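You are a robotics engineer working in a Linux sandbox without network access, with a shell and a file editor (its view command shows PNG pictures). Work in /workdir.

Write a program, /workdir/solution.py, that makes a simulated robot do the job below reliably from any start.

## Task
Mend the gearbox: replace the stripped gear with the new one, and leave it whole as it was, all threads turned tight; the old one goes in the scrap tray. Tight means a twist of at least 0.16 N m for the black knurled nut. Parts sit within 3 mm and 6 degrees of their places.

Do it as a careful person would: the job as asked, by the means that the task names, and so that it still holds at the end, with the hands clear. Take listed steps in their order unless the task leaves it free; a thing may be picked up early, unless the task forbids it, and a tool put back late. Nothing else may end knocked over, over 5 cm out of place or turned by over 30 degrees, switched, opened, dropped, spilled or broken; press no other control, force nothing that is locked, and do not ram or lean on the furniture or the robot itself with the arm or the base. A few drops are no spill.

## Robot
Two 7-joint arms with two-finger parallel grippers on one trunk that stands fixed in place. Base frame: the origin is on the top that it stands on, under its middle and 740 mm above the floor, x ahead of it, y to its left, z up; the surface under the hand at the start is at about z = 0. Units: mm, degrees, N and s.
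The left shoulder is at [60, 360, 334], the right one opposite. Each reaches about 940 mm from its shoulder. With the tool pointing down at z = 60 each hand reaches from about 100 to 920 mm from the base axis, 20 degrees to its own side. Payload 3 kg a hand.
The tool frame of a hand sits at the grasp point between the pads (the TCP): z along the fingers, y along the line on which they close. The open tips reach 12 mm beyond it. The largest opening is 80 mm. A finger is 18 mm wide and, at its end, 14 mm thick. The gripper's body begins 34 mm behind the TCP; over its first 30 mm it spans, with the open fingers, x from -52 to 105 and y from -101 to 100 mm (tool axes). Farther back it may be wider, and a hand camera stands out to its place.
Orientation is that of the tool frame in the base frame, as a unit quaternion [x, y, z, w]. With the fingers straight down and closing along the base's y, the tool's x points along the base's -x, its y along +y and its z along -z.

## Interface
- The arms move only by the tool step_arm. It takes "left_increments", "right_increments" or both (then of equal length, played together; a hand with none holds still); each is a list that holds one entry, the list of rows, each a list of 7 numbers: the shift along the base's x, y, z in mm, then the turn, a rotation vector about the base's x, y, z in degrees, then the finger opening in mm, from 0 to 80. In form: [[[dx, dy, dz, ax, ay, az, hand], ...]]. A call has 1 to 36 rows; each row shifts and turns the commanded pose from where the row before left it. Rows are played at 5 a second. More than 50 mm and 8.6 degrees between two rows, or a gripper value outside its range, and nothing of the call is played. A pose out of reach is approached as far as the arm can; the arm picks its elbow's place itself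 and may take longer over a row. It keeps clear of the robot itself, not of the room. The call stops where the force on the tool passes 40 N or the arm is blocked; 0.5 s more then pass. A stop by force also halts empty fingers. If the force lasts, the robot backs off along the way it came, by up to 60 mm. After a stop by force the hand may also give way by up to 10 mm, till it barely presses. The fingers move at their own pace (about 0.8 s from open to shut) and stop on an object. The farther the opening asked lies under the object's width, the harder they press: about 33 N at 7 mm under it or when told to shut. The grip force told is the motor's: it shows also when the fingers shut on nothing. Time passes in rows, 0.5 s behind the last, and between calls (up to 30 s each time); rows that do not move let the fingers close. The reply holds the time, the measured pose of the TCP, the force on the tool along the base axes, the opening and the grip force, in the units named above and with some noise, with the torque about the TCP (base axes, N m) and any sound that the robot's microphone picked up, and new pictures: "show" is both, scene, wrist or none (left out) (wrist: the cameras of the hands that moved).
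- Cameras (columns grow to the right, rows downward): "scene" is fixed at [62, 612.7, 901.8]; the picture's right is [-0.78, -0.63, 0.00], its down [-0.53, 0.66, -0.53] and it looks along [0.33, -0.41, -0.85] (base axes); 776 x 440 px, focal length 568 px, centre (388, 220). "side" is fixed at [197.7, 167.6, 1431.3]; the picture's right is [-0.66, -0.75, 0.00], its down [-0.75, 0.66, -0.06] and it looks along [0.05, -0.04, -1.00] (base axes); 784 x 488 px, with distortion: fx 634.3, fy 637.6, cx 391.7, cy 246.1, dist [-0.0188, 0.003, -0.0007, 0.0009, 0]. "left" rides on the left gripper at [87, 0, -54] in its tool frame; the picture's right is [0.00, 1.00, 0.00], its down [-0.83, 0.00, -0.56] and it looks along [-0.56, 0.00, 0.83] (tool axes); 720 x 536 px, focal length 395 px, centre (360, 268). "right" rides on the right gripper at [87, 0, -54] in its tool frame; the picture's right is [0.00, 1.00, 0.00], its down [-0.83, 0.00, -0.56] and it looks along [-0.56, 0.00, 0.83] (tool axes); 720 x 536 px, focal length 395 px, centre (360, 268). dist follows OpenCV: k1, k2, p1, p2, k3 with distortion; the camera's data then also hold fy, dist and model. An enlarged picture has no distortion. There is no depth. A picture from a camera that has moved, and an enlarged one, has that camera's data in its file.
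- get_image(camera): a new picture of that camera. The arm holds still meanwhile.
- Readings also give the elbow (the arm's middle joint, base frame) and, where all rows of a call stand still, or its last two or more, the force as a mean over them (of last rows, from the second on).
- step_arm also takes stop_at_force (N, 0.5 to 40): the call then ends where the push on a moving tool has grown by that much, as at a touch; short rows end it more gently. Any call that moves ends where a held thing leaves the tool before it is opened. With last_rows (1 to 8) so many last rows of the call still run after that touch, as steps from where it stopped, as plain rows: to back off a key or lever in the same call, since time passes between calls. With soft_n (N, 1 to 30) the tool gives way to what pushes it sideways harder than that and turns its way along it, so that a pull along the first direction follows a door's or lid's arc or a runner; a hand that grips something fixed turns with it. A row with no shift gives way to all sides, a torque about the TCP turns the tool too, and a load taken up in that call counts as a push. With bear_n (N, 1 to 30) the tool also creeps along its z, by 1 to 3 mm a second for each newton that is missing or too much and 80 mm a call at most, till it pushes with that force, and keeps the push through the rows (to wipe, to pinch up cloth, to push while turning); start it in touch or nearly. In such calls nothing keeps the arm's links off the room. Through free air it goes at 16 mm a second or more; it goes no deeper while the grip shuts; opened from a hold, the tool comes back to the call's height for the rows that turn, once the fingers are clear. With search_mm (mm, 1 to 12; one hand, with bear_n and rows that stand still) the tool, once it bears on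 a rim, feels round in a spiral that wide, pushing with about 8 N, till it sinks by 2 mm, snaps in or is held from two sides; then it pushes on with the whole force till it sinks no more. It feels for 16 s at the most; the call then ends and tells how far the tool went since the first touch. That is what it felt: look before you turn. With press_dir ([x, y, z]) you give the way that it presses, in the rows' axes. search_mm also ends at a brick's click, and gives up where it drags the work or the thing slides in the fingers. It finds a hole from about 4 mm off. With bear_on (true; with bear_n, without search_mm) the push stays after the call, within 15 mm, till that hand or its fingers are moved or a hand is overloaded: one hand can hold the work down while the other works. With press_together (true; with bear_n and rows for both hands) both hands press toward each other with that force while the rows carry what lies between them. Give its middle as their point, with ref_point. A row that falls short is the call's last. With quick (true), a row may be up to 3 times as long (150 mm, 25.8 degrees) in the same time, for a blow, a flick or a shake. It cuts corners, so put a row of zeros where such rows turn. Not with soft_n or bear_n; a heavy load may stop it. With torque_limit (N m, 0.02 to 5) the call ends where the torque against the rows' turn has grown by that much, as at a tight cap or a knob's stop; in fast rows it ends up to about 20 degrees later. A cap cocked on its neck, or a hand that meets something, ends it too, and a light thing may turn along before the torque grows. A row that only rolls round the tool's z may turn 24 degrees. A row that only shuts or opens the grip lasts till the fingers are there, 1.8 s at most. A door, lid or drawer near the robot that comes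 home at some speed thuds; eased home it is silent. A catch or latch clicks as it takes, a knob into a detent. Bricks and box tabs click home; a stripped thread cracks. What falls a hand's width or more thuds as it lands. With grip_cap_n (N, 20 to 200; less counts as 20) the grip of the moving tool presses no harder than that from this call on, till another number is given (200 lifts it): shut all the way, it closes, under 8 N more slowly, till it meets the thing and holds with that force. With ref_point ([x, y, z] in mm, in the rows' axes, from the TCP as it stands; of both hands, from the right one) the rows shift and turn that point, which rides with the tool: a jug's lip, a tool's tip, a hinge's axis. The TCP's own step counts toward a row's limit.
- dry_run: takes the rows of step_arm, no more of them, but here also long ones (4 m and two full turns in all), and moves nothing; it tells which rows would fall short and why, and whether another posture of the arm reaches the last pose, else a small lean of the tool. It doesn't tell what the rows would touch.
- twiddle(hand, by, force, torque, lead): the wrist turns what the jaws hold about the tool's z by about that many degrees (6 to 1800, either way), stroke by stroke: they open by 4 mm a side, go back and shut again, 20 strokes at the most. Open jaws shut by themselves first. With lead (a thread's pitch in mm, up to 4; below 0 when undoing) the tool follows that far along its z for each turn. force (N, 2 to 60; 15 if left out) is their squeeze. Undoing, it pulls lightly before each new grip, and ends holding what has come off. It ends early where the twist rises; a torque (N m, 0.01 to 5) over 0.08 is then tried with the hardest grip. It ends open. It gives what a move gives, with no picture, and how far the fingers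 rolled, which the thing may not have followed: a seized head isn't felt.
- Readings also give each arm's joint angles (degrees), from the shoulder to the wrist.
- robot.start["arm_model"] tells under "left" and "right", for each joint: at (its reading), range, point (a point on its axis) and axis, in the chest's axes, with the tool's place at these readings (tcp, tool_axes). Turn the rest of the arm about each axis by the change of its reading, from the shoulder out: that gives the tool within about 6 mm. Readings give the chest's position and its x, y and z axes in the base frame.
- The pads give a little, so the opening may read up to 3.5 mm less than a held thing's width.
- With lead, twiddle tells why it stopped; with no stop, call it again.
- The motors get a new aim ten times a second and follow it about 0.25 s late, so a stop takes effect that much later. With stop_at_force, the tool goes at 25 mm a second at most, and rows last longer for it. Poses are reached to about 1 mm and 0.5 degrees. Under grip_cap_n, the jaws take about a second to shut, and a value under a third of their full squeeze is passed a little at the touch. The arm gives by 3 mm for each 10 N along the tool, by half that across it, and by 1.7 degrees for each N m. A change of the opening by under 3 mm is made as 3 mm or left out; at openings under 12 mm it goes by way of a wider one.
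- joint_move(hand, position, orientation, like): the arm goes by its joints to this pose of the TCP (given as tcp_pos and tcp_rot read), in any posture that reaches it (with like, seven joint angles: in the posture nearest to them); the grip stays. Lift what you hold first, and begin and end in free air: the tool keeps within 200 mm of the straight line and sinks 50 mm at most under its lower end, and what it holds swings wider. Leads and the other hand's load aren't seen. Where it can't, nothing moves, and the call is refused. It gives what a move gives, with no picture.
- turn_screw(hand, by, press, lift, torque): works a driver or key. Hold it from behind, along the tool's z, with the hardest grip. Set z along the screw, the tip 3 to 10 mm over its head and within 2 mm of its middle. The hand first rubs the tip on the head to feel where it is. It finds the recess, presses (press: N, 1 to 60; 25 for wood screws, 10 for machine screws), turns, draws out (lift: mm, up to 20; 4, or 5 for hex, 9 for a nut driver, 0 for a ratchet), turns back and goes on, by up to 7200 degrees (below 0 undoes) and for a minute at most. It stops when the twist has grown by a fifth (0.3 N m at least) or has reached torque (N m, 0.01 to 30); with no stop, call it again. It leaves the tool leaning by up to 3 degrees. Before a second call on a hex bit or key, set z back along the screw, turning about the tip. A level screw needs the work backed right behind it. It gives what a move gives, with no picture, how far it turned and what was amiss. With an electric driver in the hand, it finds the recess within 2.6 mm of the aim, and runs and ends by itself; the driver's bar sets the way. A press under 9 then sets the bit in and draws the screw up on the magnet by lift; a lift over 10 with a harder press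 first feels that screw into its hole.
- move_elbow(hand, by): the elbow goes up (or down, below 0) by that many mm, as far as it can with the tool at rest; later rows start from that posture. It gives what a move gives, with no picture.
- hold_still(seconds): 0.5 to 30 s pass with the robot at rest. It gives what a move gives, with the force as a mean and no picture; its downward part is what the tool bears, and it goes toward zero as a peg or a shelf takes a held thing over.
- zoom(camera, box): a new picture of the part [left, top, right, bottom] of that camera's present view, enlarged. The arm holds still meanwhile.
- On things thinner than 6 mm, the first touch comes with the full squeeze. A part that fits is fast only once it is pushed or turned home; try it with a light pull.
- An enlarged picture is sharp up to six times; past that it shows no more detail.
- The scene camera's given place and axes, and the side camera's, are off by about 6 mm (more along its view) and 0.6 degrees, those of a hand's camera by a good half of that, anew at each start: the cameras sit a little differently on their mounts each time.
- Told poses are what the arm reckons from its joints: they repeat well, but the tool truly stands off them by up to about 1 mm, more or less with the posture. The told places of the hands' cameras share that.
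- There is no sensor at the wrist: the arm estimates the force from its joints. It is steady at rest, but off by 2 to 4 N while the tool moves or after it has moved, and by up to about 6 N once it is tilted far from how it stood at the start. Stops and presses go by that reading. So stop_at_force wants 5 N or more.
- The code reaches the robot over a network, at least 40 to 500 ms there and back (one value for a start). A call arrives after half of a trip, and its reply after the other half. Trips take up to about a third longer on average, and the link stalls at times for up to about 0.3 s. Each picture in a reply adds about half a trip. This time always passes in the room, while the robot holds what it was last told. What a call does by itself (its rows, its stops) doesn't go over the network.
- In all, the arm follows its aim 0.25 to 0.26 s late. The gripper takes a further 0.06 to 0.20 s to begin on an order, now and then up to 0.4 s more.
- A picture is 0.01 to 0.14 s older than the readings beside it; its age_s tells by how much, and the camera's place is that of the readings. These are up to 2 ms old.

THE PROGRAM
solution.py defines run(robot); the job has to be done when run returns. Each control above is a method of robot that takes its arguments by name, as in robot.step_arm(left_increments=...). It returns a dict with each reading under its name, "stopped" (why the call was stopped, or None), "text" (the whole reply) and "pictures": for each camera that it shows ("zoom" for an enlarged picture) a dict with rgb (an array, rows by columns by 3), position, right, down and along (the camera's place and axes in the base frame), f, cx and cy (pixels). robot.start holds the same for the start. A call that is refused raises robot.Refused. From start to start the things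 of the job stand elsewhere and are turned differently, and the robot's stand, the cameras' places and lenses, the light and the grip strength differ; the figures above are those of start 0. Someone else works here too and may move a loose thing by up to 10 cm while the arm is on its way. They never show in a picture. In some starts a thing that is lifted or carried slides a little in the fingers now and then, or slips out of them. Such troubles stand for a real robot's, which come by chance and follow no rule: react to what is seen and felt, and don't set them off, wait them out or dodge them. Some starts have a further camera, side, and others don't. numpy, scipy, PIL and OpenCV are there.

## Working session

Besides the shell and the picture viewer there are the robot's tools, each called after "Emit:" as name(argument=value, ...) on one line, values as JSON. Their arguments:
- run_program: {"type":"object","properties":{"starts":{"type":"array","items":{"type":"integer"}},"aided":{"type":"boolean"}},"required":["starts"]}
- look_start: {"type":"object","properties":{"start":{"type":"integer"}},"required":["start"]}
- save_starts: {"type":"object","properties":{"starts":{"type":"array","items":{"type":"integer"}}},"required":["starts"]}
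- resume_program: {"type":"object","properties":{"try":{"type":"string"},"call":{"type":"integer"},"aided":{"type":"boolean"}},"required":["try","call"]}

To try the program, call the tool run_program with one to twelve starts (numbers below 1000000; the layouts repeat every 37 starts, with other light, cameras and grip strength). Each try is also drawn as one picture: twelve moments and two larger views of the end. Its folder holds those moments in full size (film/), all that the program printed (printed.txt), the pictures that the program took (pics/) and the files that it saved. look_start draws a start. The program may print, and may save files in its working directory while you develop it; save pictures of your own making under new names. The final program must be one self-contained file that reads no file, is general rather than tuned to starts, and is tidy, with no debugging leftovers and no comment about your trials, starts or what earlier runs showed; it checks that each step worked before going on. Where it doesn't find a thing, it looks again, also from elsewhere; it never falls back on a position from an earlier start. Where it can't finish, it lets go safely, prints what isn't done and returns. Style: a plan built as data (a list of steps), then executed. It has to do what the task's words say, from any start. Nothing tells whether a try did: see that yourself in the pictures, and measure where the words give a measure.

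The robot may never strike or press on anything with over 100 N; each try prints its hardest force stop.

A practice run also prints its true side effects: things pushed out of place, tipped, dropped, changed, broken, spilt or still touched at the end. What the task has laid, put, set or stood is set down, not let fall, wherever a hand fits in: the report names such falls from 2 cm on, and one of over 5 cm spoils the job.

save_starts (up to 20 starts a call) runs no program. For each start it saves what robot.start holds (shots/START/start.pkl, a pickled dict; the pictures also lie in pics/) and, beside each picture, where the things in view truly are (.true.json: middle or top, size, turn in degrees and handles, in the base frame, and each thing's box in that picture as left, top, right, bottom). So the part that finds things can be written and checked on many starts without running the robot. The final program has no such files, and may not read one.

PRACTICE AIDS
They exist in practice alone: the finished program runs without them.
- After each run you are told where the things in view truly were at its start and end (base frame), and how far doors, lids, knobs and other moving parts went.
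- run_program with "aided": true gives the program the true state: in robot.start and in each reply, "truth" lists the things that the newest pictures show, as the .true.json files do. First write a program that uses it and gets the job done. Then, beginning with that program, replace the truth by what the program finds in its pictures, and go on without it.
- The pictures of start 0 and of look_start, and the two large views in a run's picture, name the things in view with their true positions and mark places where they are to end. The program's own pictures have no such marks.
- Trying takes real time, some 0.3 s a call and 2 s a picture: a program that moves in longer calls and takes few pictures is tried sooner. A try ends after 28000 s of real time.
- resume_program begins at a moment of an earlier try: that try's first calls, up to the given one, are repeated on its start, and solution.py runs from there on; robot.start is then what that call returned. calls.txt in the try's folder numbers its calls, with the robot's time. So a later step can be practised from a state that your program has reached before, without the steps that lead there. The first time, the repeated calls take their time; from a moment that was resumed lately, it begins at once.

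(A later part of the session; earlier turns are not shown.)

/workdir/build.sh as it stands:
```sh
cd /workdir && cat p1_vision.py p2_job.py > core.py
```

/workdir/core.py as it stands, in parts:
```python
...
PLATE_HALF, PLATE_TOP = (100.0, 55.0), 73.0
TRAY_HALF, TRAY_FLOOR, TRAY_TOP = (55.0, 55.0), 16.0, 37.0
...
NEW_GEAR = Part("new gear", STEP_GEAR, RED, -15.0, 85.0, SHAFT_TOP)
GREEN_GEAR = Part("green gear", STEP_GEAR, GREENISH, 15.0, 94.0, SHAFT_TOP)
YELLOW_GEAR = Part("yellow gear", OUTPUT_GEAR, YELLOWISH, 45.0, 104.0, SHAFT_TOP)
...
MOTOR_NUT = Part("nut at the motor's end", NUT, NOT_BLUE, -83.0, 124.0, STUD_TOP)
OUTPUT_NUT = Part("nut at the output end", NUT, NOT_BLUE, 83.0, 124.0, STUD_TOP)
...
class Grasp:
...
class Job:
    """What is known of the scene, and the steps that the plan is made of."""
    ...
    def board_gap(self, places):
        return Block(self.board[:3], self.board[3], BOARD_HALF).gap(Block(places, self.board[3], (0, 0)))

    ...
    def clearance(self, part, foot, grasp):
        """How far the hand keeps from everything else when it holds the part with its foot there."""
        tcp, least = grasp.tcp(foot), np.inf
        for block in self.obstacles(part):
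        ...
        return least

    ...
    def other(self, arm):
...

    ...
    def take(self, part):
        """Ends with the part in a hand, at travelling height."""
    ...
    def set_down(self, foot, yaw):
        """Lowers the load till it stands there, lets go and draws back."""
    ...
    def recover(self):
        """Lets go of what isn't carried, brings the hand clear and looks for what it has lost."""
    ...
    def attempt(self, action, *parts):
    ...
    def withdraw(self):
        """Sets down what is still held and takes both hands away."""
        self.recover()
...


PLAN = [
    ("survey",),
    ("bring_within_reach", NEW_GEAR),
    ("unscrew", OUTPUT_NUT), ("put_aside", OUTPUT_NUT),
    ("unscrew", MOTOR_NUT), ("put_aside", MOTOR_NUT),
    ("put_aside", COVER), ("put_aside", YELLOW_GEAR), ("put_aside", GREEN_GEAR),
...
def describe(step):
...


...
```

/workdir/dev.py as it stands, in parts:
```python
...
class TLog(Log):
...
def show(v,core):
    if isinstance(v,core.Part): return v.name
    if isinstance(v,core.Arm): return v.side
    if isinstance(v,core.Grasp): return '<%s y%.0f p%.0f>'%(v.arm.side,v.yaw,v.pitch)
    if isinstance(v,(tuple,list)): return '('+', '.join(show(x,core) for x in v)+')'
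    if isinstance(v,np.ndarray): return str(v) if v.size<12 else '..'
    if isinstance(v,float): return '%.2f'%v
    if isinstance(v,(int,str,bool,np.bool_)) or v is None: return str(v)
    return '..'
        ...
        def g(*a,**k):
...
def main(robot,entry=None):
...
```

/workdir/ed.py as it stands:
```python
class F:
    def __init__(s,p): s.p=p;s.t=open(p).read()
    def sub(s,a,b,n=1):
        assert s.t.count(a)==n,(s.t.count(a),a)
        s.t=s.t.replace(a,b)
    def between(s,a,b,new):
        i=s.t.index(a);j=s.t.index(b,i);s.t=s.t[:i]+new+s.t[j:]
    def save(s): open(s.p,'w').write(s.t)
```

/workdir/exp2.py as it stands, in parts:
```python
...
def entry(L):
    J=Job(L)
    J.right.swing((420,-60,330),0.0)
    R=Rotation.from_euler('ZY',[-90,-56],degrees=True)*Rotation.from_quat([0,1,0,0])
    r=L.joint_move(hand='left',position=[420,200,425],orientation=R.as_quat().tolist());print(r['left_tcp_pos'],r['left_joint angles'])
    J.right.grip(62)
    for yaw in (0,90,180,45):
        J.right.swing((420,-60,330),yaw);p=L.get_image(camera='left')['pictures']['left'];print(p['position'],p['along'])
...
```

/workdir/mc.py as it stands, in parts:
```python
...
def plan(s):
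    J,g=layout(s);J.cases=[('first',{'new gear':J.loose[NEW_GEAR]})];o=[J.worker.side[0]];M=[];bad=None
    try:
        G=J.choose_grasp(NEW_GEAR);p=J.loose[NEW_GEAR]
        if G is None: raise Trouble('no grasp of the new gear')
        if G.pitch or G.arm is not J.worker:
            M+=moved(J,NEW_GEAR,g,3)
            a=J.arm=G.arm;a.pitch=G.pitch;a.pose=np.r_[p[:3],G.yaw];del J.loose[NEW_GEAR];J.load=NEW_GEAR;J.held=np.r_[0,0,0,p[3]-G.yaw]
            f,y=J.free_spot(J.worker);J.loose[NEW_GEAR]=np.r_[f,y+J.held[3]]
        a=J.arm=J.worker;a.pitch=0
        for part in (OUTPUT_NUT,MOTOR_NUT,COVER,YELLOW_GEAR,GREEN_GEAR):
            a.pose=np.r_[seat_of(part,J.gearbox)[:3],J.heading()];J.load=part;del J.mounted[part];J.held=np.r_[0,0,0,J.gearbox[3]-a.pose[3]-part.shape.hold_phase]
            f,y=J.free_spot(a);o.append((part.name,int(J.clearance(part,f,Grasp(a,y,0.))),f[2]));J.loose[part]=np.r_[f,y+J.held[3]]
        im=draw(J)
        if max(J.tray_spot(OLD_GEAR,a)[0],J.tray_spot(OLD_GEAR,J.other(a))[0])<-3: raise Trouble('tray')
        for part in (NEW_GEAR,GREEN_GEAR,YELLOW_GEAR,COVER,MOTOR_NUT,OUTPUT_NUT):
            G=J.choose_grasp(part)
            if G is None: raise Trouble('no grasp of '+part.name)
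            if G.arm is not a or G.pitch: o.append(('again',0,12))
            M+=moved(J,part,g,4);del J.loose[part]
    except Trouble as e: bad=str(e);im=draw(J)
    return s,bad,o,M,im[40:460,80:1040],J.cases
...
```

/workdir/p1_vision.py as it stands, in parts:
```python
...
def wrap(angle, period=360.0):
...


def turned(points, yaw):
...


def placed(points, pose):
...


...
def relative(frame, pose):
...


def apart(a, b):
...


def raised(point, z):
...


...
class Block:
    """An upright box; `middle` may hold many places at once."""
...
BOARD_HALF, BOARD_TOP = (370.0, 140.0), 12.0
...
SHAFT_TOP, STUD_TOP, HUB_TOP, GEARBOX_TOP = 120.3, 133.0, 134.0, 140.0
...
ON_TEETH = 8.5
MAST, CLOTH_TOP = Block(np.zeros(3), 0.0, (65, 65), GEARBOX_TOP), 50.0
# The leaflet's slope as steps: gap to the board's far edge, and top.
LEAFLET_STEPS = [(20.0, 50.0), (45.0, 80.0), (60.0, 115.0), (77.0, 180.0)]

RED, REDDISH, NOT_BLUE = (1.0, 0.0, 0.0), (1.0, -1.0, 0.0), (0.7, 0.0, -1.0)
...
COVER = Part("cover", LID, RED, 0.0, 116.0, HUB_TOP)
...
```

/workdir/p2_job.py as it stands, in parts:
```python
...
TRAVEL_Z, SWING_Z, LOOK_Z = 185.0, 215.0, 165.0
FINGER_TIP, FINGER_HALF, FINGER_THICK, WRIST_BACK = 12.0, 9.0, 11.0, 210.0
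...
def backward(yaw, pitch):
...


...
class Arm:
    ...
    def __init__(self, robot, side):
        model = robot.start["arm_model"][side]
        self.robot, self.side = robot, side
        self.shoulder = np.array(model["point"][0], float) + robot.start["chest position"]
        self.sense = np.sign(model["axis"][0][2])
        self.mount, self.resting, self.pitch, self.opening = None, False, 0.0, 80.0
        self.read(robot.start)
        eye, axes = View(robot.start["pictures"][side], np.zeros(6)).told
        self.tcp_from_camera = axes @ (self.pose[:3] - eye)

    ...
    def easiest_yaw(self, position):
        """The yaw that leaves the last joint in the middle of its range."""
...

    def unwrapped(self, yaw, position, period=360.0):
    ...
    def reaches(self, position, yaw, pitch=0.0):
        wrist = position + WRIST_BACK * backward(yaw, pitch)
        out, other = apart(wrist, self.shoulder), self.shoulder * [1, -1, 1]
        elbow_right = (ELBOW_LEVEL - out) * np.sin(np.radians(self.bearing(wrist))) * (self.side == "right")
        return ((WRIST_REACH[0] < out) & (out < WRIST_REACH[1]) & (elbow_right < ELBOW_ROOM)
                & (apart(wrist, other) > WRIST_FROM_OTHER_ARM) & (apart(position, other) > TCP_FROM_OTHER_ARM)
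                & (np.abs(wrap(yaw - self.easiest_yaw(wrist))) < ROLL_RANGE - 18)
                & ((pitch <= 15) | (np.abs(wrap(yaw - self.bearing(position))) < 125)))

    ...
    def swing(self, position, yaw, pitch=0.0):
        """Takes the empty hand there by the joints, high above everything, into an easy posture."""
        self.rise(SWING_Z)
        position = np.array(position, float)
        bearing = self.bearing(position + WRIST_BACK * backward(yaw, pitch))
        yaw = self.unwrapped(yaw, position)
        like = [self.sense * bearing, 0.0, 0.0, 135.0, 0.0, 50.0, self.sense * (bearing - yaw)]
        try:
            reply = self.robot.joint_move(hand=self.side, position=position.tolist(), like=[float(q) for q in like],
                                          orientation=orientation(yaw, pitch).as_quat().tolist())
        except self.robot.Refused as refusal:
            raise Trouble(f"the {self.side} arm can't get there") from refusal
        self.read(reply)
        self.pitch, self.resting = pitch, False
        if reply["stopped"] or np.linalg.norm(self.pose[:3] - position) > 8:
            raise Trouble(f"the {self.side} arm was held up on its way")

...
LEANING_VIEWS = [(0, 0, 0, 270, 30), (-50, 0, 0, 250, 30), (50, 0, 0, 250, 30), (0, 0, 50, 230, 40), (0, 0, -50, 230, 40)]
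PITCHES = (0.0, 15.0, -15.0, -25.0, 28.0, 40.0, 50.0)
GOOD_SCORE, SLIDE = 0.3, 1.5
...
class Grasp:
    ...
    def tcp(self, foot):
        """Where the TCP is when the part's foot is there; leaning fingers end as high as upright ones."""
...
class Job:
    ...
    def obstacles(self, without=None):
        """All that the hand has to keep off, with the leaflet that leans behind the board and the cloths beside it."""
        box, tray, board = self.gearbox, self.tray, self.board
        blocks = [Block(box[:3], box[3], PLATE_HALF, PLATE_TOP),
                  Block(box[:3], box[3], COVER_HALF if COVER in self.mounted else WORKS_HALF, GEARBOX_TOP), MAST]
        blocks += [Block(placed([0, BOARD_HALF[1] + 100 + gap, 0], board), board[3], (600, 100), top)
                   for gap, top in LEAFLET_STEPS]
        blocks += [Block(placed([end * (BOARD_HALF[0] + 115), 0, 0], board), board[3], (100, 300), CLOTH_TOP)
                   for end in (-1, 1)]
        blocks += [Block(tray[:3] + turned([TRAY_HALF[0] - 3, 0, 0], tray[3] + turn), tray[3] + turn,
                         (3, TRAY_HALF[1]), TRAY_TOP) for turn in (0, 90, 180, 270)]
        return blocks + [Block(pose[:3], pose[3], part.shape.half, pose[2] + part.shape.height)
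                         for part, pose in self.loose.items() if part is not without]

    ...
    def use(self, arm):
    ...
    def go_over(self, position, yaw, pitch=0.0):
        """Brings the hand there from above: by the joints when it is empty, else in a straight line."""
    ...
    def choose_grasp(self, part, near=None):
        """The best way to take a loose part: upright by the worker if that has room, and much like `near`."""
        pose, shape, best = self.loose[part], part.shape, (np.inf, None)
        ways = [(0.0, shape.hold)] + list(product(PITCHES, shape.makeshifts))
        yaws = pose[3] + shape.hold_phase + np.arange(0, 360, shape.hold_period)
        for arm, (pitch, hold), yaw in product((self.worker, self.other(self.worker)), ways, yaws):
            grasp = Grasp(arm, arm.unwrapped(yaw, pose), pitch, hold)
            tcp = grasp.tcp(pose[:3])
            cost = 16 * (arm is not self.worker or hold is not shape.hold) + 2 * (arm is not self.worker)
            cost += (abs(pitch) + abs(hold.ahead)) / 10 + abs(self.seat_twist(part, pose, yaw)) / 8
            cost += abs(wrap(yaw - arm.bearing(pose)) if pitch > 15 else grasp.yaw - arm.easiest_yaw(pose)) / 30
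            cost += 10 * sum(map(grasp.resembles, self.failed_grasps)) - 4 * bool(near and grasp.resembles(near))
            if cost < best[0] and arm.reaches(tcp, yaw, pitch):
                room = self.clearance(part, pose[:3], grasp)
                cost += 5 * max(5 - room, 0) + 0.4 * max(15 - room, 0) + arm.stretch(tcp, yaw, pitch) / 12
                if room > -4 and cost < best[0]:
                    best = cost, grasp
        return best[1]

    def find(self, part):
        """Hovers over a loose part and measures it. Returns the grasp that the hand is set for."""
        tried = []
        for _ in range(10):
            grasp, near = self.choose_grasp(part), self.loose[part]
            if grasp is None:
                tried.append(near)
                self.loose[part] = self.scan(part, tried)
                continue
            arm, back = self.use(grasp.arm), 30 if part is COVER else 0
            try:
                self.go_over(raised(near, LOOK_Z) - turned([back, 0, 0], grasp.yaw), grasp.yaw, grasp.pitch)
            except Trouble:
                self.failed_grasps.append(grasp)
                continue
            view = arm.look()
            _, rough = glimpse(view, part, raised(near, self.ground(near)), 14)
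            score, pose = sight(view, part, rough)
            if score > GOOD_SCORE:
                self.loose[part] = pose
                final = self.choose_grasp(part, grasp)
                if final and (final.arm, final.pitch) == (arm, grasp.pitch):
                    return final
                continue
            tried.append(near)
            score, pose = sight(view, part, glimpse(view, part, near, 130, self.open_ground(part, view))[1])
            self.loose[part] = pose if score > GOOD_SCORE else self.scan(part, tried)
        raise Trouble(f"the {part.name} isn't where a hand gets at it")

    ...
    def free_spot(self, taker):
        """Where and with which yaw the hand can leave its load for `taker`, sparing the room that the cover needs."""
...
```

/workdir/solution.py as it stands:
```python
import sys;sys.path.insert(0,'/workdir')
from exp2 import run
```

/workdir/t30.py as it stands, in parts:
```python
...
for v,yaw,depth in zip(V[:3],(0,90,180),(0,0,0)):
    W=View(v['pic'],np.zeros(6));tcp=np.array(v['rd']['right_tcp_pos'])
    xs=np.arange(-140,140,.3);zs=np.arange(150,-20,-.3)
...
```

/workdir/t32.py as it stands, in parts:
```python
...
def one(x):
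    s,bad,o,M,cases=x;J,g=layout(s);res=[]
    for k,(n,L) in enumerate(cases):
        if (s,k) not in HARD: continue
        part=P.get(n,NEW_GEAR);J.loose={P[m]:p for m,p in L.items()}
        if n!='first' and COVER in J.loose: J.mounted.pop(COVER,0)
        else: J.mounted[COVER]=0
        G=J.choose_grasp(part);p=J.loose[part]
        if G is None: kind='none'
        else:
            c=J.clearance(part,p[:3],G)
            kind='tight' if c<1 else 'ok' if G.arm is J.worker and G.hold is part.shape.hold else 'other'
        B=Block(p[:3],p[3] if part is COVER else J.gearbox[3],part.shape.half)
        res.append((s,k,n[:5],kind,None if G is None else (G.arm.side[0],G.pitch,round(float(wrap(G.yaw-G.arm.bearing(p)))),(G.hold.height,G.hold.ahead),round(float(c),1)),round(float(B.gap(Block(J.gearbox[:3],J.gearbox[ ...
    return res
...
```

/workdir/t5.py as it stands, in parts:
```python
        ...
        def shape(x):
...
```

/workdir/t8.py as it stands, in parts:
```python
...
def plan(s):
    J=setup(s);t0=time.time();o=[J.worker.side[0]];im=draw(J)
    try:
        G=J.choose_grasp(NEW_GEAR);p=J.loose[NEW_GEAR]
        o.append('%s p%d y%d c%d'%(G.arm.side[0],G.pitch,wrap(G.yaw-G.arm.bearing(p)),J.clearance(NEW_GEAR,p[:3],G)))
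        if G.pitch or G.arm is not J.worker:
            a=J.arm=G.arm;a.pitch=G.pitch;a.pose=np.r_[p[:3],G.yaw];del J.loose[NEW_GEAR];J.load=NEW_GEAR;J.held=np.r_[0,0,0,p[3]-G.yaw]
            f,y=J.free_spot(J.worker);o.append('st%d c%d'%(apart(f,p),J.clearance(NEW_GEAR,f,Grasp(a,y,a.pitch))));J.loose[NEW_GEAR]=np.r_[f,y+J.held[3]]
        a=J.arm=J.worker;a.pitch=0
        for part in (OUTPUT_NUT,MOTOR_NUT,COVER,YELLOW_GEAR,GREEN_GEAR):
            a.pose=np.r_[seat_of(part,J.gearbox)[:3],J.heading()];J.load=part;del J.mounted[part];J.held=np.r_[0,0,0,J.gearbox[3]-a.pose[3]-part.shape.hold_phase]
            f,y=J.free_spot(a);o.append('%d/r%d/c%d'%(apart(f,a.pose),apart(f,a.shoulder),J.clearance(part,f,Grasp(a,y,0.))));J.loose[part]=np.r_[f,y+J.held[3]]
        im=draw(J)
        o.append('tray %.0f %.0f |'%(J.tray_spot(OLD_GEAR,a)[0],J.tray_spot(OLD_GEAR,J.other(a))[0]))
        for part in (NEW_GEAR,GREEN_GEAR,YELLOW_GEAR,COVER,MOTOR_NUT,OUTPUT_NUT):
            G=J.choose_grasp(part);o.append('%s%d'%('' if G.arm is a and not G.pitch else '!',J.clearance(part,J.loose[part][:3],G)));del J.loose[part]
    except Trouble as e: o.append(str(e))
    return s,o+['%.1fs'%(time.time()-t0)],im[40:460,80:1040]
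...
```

View /workdir/v/m.png

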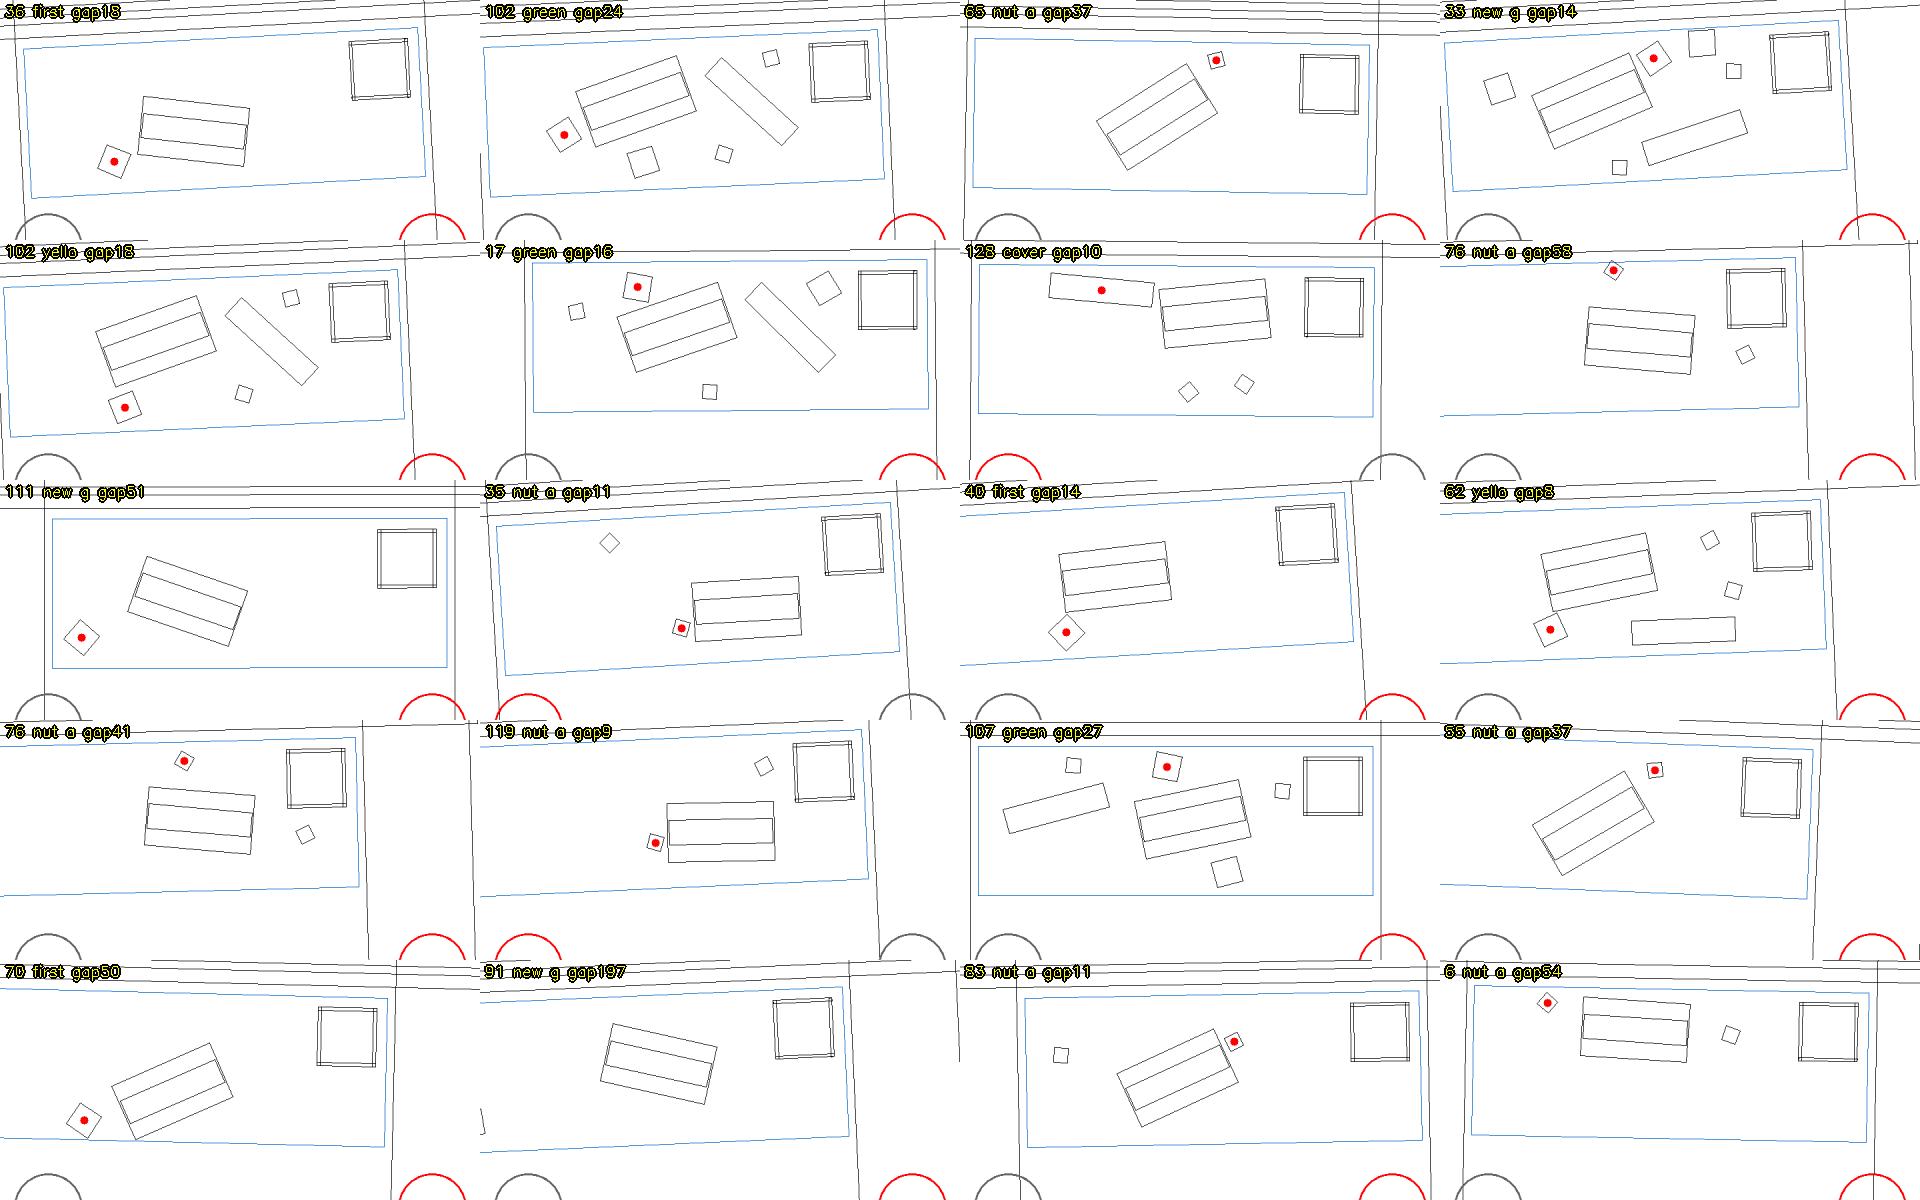

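```bash
cd /workdir; python3 - <<'EOF'
from ed import F
s=F('p2_job.py');v=F('p1_vision.py')
v.sub("MAST, CLOTH_TOP = Block(np.zeros(3), 0.0, (65, 65), GEARBOX_TOP), 50.0\n# The leaflet's slope as steps: gap to the board's far edge, and top.\nLEAFLET_STEPS = [(20.0, 50.0), (45.0, 80.0), (60.0, 115.0), (77.0, 180.0)]\n",
"""MAST = Block(np.zeros(3), 0.0, (65, 65), GEARBOX_TOP)
# What may stand round the board, as gap and top: a leaflet that leans behind it, cloths and walls beside it.
BEHIND_BOARD = [(20.0, 50.0), (45.0, 80.0), (60.0, 115.0), (77.0, 180.0)]
BESIDE_BOARD = [(15.0, 50.0), (110.0, 250.0)]
""")
s.sub('''        """All that the hand has to keep off, with the leaflet that leans behind the board and the cloths beside it."""''','''        """All that the hand has to keep off."""''')
s.sub("LEAFLET_STEPS","BEHIND_BOARD")
s.sub('''        blocks += [Block(placed([end * (BOARD_HALF[0] + 115), 0, 0], board), board[3], (100, 300), CLOTH_TOP)
                   for end in (-1, 1)]
''','''        blocks += [Block(placed([end * (BOARD_HALF[0] + 100 + gap), 0, 0], board), board[3], (100, 300), top)
                   for (gap, top), end in product(BESIDE_BOARD, (-1, 1))]
''')
s.sub("        self.mount, self.resting, self.pitch, self.opening = None, False, 0.0, 80.0\n","        self.mount, self.resting, self.pitch, self.opening = None, False, 0.0, 80.0\n        self.refused_wrists = []\n")
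s.sub('''                & (np.abs(wrap(yaw - self.easiest_yaw(wrist)))''','''                & np.all([np.linalg.norm((wrist - place)[..., :2], axis=-1) > 15 for place in self.refused_wrists], axis=0)
                & (np.abs(wrap(yaw - self.easiest_yaw(wrist)))''')
s.sub("np.linalg.norm((wrist - place)[..., :2], axis=-1) > 15","apart(wrist, place) > 15")
s.sub('''        bearing = self.bearing(position + WRIST_BACK * backward(yaw, pitch))
        yaw = self.unwrapped(yaw, position)
''','''        wrist = position + WRIST_BACK * backward(yaw, pitch)
        bearing, yaw = self.bearing(wrist), self.unwrapped(yaw, position)
''')
s.sub('''        except self.robot.Refused as refusal:
''','''        except self.robot.Refused as refusal:
            self.refused_wrists.append(wrist)
''')
s.sub('''            arm, back = self.use(grasp.arm), 30 if part is COVER else 0
            try:
                self.go_over(raised(near, LOOK_Z) - turned([back, 0, 0], grasp.yaw), grasp.yaw, grasp.pitch)
''','''            arm, hover = self.use(grasp.arm), near[:3] + turned([grasp.pitch - 30, 0, 0], grasp.yaw)
            if part is not COVER or not arm.reaches(hover, grasp.yaw, grasp.pitch):
                hover = grasp.tcp(near[:3])
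            arm.opening = 80.0
            try:
                self.go_over(raised(hover, LOOK_Z), grasp.yaw, grasp.pitch)
''')
s.save();v.save()
t=F('t32.py')
t.sub("        B=Block(","""        if kind in('other','tight') and (G.arm is not J.worker or G.hold is not part.shape.hold):
            a=J.arm=G.arm;a.pitch=G.pitch;a.pose=np.r_[G.tcp(p[:3]),G.yaw];del J.loose[part];J.load=part;J.grasp=G;J.held=relative(a.pose,p)
            try: J.free_spot(J.worker)
            except Trouble: kind='noroom'
        B=Block(""");t.save()
EOF
sh build.sh; OMP_NUM_THREADS=1 python3 t32.py; python3 - <<'EOF'
import pickle,collections
R=pickle.load(open('/workdir/v/t32.pkl','rb'))
print(collections.Counter((r[4][1]) for r in R if r[4]))
print(collections.Counter((r[2],r[4][3]) for r in R if r[4]))
print(collections.Counter((r[4][1],abs(r[4][2])//30*30) for r in R if r[4] and r[4][1]>15))
print([r for r in R if r[3]=='noroom'])
EOF
```

```text
cover {'none': 10, 'ok': 2, 'other': 88, 'tight': 4}
first {'none': 10, 'other': 3, 'tight': 1}
green {'none': 9, 'ok': 6, 'other': 67, 'tight': 17}
new g {'none': 7, 'ok': 1, 'other': 50, 'tight': 5}
nut a {'none': 36, 'ok': 11, 'other': 100, 'tight': 38}
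yello {'none': 3, 'ok': 5, 'other': 33, 'tight': 5}
152 s
Counter({0.0: 175, -15.0: 64, -25.0: 61, 15.0: 48, 50.0: 46, 28.0: 34, 40.0: 8})
Counter({('nut a', (19.5, 0.0)): 84, ('green', (20.8, 0.0)): 81, ('new g', (20.8, 0.0)): 55, ('nut a', (14.0, 0.0)): 40, ('yello', (31.0, 0.0)): 33, ('nut a', (16.0, 0.0)): 25, ('cover', (12.8, -55)): 23, ('cover', (12.8, -30)): 17, ('cover', (12.8, -80)): 15, ('cover', (12.8, 55)): 14, ('cover', (12.8, 30)): 11, ('cover', (12.8, 80)): 10, ('green', (13.0, 0.0)): 9, ('yello', (27.0, 0.0)): 6, ('first', (20.8, 0.0)): 4, ('yello', (23.0, 0.0)): 4, ('cover', (12.8, 0.0)): 4, ('new g', (13.0, 0.0)): 1})
Counter({(28.0, 0): 27, (50.0, 0): 17, (50.0, 30): 13, (50.0, 60): 9, (50.0, 90): 7, (40.0, 0): 6, (28.0, 30): 5, (28.0, 60): 2, (40.0, 30): 2})
[]
```

```bash
cd /workdir; cat > exp3.py <<'EOF'
# stress test: each part is first put in a tight place by a random makeshift grasp
import numpy as np,core,dev
from core import *
def entry(L):
    J=Job(L);g=np.random.default_rng(int(abs(L.start['right_tcp_pos'][0])*10+abs(L.start['left_tcp_pos'][1])*100))
    def stress(part):
        for _ in range(400):
            p=J.loose[part];sh=part.shape;arm=g.choice([J.worker]*3+[J.other(J.worker)]);pitch=float(g.choice([0,-25,-25,-15,15,28,40,50,50]));hold=sh.makeshifts[g.integers(len(sh.makeshifts))]
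            yaw=p[3]+sh.hold_phase+sh.hold_period*g.integers(360/sh.hold_period);G=Grasp(arm,arm.unwrapped(yaw,p),pitch,hold)
            if arm.reaches(G.tcp(p[:3]),yaw,pitch) and J.clearance(part,p[:3],G)>4: break
        else: return
        real=J.choose_grasp
        def forced(part,near=None):
            q=J.loose[part]
            if apart(q,p)>15 or len(J.failed_grasps)>1: return real(part,near)
            return replace(G,yaw=G.yaw+wrap(q[3]+sh.hold_phase-G.yaw,sh.hold_period))
        J.choose_grasp=forced
        try: J.take(part)
        finally: del J.choose_grasp
        G=J.grasp;arm=G.arm
        for _ in range(6000):
            f=placed([g.uniform(-200,200),g.uniform(-140,140),12],J.gearbox);y=G.yaw+g.uniform(-70,70);H=replace(G,yaw=y)
            B=Block(f,y if part is COVER else J.gearbox[3],sh.half)
            gaps=[B.gap(Block(J.gearbox[:3],J.gearbox[3],PLATE_HALF)),B.gap(Block(J.tray[:3],J.tray[3],TRAY_HALF))]+[B.gap(Block(q[:3],q[3],o.shape.half))-8 for o,q in J.loose.items()]
            cs=np.array([f+turned([a*sh.half[0],b*sh.half[1],0],B.yaw) for a in(-1,1) for b in(-1,1)])
            if min(gaps)>3 and gaps[0]<30 and J.board_gap(cs).max()<-3 and arm.reaches(H.tcp(f),y,G.pitch) and -1<J.clearance(part,f,H)<5: break
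        else: f,y=J.free_spot(J.worker);gaps=[99];H=replace(G,yaw=y)
        print('%d stress %s %s p%d rel%d h%g/%g gap%d room%.0f'%(L.n,part.name[:5],arm.side[0],G.pitch,wrap(y-arm.bearing(f)),G.hold.height,G.hold.ahead,gaps[0],J.clearance(part,f,H)))
        J.set_down(f,y)
    J.stress=stress
    plan=PLAN[:10]
    for part in NEW_GEAR,GREEN_GEAR,YELLOW_GEAR,COVER,MOTOR_NUT,OUTPUT_NUT: plan+=[('stress',part),('fit',part)]
    for step in plan:
        try:
            if step[0]=='stress':
                try: stress(step[1])
                except Trouble as e: print('stress:',e);J.recover()
            else: J.attempt(*step)
        except Trouble as e: print('STOP',describe(step),e);break
    J.withdraw()
def run(robot): dev.main(robot,entry)
EOF
sed -i "s/return '<%s y%.0f p%.0f>'%(v.arm.side,v.yaw,v.pitch)/return '<%s y%.0f p%.0f h%g\/%g>'%(v.arm.side,v.yaw,v.pitch,v.hold.height,v.hold.ahead)/" dev.py
printf "import sys;sys.path.insert(0,'/workdir')\nfrom exp3 import run\n" > solution.py; python3 -c "import exp3"; python3 - <<'EOF'
from ed import F
for n in 't8.py','mc.py':
    t=F('/workdir/'+n)
    t.t=t.t.replace("Grasp(a,y,0.)","Grasp(a,y,0.,part.shape.hold)").replace("Grasp(a,y,a.pitch)","replace(G,yaw=y)").replace("J.load=NEW_GEAR;","J.load=NEW_GEAR;J.grasp=G;").replace("J.load=part;","J.load=part;J.grasp=Grasp(a,0.,0.,part.shape.hold);").replace("G.pitch or G.arm","G.hold is not NEW_GEAR.shape.hold or G.arm").replace("Pool(4)","Pool(2)").replace("'%s p%d y%d c%d'%(G.arm.side[0],G.pitch,","'%s h%d p%d y%d c%d'%(G.arm.side[0],G.hold.height,G.pitch,")
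    t.save()
EOF
OMP_NUM_THREADS=1 python3 t8.py
```

```text
0 r l h20 p50 y-25 c23 st168 c26 176/r480/c25 120/r731/c22 189/r372/c28 122/r419/c20 272/r768/c30 tray 9 9 | 13 43 20 28 22 25 2.5s
1 r l h20 p50 y20 c27 st62 c24 123/r378/c26 127/r652/c25 235/r690/c26 120/r464/c24 214/r435/c22 tray 9 9 | 22 22 16 26 25 26 2.5s
2 r r h20 p-25 y71 c16 st390 c15 161/r378/c28 107/r627/c25 199/r688/c28 156/r433/c29 281/r767/c27 tray 9 9 | 18 27 22 28 25 28 2.5s
3 r r h13 p0 y31 c65 135/r465/c31 185/r527/c24 240/r431/c26 153/r437/c27 278/r348/c24 tray 9 9 | 26 14 30 26 24 31 1.9s
4 r r h20 p0 y-75 c13 st266 c28 96/r357/c23 99/r638/c25 221/r702/c25 110/r365/c25 188/r583/c20 tray 9 9 | 12 11 17 25 25 24 2.5s
5 r l h20 p50 y-5 c67 st132 c26 292/r648/c31 100/r512/c23 196/r581/c29 123/r534/c18 287/r670/c20 tray 9 9 | 25 20 19 29 23 17 2.4s
6 r r h20 p-25 y87 c28 st432 c24 132/r363/c24 125/r703/c25 226/r704/c32 121/r436/c25 175/r339/c28 tray 9 9 | 19 28 25 32 25 24 2.5s
7 r r h20 p-25 y91 c32 st120 c24 298/r706/c24 263/r335/c21 207/r670/c35 112/r463/c24 325/r755/c26 tray 9 9 | 14 42 23 35 17 24 2.5s
8 l l h13 p0 y-37 c12 144/r518/c26 140/r428/c24 233/r368/c57 129/r597/c27 407/r359/c26 tray 9 9 | 12 26 11 59 24 26 1.9s
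9 l l h20 p40 y-12 c22 st457 c29 141/r605/c24 189/r560/c20 229/r348/c25 130/r509/c16 263/r670/c29 tray 9 9 | 10 15 16 25 20 24 2.4s
10 r r h20 p-15 y-179 c16 st24 c36 127/r383/c30 207/r452/c23 216/r653/c25 129/r502/c25 215/r437/c21 tray 9 9 | 22 21 25 25 23 30 2.7s
11 l l h20 p50 y16 c47 st178 c29 284/r440/c32 99/r329/c23 196/r371/c26 144/r640/c27 431/r359/c25 tray 9 9 | 26 26 24 26 21 32 2.4s
12 l l h13 p0 y-51 c36 336/r410/c32 296/r362/c26 199/r375/c28 145/r644/c24 129/r547/c17 tray 9 9 | 32 17 25 28 26 32 1.9s
13 l l h20 p28 y-14 c87 st115 c31 268/r427/c29 170/r427/c26 187/r357/c24 123/r665/c24 120/r432/c12 tray 9 9 | 17 12 19 24 19 27 2.4s
14 l l h20 p50 y-8 c66 st138 c23 107/r563/c25 297/r365/c32 230/r342/c25 131/r488/c27 139/r305/c22 tray 8 8 | 42 22 27 25 32 25 2.4s
15 r r h20 p-25 y34 c31 st419 c24 195/r503/c25 133/r704/c27 229/r683/c37 118/r432/c28 148/r354/c18 tray 9 9 | 32 18 28 37 27 25 2.4s
16 l l h20 p50 y-15 c36 st162 c24 456/r364/c24 228/r377/c24 205/r375/c17 111/r473/c26 160/r587/c18 tray 9 9 | 19 18 26 17 24 24 2.4s
17 r r h20 p-15 y43 c5 st124 c31 103/r424/c25 102/r725/c27 199/r369/c31 213/r387/c26 198/r750/c21 tray 9 9 | 24 21 20 31 27 25 2.5s
18 r r h20 p-15 y-48 c18 st170 c29 161/r432/c26 167/r508/c25 204/r376/c30 275/r365/c42 244/r364/c20 tray 9 8 | 30 20 43 40 25 26 2.5s
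19 l l h20 p50 y4 c54 st169 c29 163/r499/c24 96/r343/c25 206/r373/c34 126/r584/c27 422/r376/c26 tray 9 9 | 25 27 5 34 23 15 2.4s
20 r r h13 p0 y-68 c9 102/r361/c23 248/r368/c25 213/r727/c25 112/r437/c25 179/r654/c9 tray 9 9 | 9 9 19 25 25 18 2.1s
21 r r h13 p0 y65 c6 255/r708/c27 252/r520/c24 215/r367/c25 147/r630/c27 170/r344/c23 tray 9 9 | 6 15 27 25 24 27 2.0s
22 r l h20 p50 y15 c61 st108 c26 262/r641/c24 179/r700/c23 268/r705/c24 117/r459/c16 309/r708/c23 tray 9 9 | 22 32 16 24 23 24 2.6s
23 r r h20 p-15 y-40 c17 st197 c45 125/r352/c25 131/r712/c25 215/r722/c29 112/r410/c24 189/r472/c29 tray 9 9 | 11 29 20 29 25 25 2.6s
24 l l h20 p50 y-10 c88 st171 c30 154/r408/c27 189/r359/c27 191/r414/c33 118/r648/c26 236/r323/c25 tray 9 9 | 25 28 26 33 27 27 2.5s
25 r r h20 p-15 y107 c3 st110 c26 172/r463/c28 131/r720/c23 181/r342/c19 127/r371/c22 285/r769/c27 tray 9 9 | 22 34 18 19 23 28 2.6s
26 l l h20 p40 y-10 c26 st103 c28 125/r692/c23 282/r360/c26 191/r412/c24 127/r647/c25 159/r650/c16 tray 5 9 | 22 16 12 24 26 23 2.5s
27 r l h20 p40 y-33 c19 st137 c54 172/r514/c24 131/r707/c22 215/r686/c33 127/r440/c26 160/r335/c18 tray 9 9 | 35 18 16 38 22 17 2.5s
28 l l h20 p50 y13 c39 st131 c25 135/r619/c25 171/r347/c24 189/r355/c27 140/r588/c28 366/r376/c24 tray 9 9 | 30 24 28 27 24 25 2.4s
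29 r r h20 p-25 y45 c50 st73 c32 126/r386/c28 130/r682/c24 258/r720/c23 111/r449/c24 170/r547/c23 tray 9 9 | 29 23 17 25 24 28 2.4s
30 r r h20 p-15 y64 c24 st101 c37 128/r364/c24 171/r427/c26 217/r663/c35 234/r691/c16 197/r330/c18 tray 9 9 | 25 18 16 35 26 24 2.5s
31 l l h20 p28 y-17 c30 st429 c28 128/r659/c28 266/r377/c24 190/r388/c25 218/r317/c27 158/r621/c17 tray 8 9 | 13 17 27 25 24 28 2.5s
32 r r h13 p0 y-65 c26 97/r424/c25 287/r452/c27 197/r391/c29 210/r716/c24 222/r357/c20 tray 9 9 | 26 20 24 29 27 24 2.0s
33 l l h20 p50 y-17 c64 st141 c26 144/r491/c29 141/r359/c29 216/r366/c30 137/r433/c31 169/r578/c23 tray 9 9 | 58 23 25 30 29 29 2.4s
34 r r h13 p0 y-52 c27 97/r402/c27 107/r710/c30 194/r358/c36 172/r593/c30 222/r752/c19 tray 9 9 | 22 19 30 36 30 27 2.0s
35 r r h20 p28 y-69 c22 st277 c25 160/r531/c27 99/r748/c24 202/r399/c25 162/r606/c31 285/r336/c24 tray 9 9 | 24 24 18 33 24 27 2.6s
36 r l h20 p50 y-23 c30 st448 c16 131/r444/c25 296/r406/c23 207/r706/c25 120/r533/c26 212/r480/c20 tray 9 9 | 22 20 26 25 27 25 2.4s
```

```bash
cd /workdir; python3 - <<'EOF'
from ed import F
s=F('p2_job.py')
s.sub("PITCHES = (0.0, 15.0, -15.0, -25.0, 28.0, 40.0, 50.0)","# The pitches with which a part may be fetched, and how much each counts against a grasp.\nPITCHES = {0.0: 0.0, 15.0: 1.5, -15.0: 1.5, 28.0: 3.0, 40.0: 4.0, -25.0: 8.0, 50.0: 10.0}")
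s.sub("cost += (abs(pitch) + abs(hold.ahead)) / 10 +","cost += PITCHES[pitch] + abs(hold.ahead) / 10 +")
s.save()
EOF
sh build.sh; OMP_NUM_THREADS=1 python3 t8.py | cut -c1-40 | paste - - -
```

```text
0 r l h20 p40 y-25 c24 st168 c33 176/r48	1 r l h20 p40 y-15 c25 st447 c26 152/r44	2 r l h20 p28 y-21 c21 st309 c37 146/r34
3 r r h13 p0 y31 c65 135/r465/c31 185/r5	4 r r h20 p0 y-75 c13 st266 c28 96/r357/	5 r l h20 p40 y-5 c68 st201 c22 349/r674
6 r l h20 p28 y-3 c13 st390 c33 132/r363	7 r l h20 p40 y20 c14 st142 c42 177/r514	8 l l h13 p0 y-37 c12 144/r518/c26 140/r
9 l l h20 p40 y-12 c22 st457 c29 141/r60	10 r r h20 p-15 y-179 c16 st24 c36 127/r	11 l l h20 p40 y16 c48 st180 c31 284/r44
12 l l h13 p0 y-51 c36 336/r410/c32 296/	13 l l h20 p28 y-14 c87 st115 c31 268/r4	14 l l h20 p40 y-8 c67 st138 c26 107/r56
15 r r h20 p-15 y34 c38 st393 c24 124/r4	16 l l h20 p40 y-15 c37 st162 c23 456/r3	17 r r h20 p-15 y43 c5 st124 c31 103/r42
18 r r h20 p-15 y-48 c18 st170 c29 161/r	19 l l h20 p40 y4 c55 st179 c23 163/r499	20 r r h13 p0 y-68 c9 102/r361/c23 248/r
21 r r h13 p0 y65 c6 255/r708/c27 252/r5	22 r l h20 p40 y15 c62 st95 c25 369/r710	23 r r h20 p-15 y-40 c17 st197 c45 125/r
24 l l h20 p40 y-10 c114 st171 c31 154/r	25 r r h20 p-15 y107 c3 st110 c26 172/r4	26 l l h20 p40 y-10 c26 st103 c28 125/r6
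27 r l h20 p40 y-33 c19 st137 c54 172/r5	28 l l h20 p40 y13 c39 st121 c26 135/r61	29 r l h20 p40 y-20 c19 st47 c26 126/r38
30 r r h20 p-15 y64 c24 st101 c37 128/r3	31 l l h20 p28 y-17 c30 st429 c28 128/r6	32 r r h13 p0 y-65 c26 97/r424/c25 287/r
33 l l h20 p40 y-17 c66 st254 c22 144/r4	34 r r h13 p0 y-52 c27 97/r402/c27 107/r	35 r r h20 p28 y-69 c22 st277 c25 160/r5
36 r l h20 p40 y-23 c31 st449 c25 142/r4		
```

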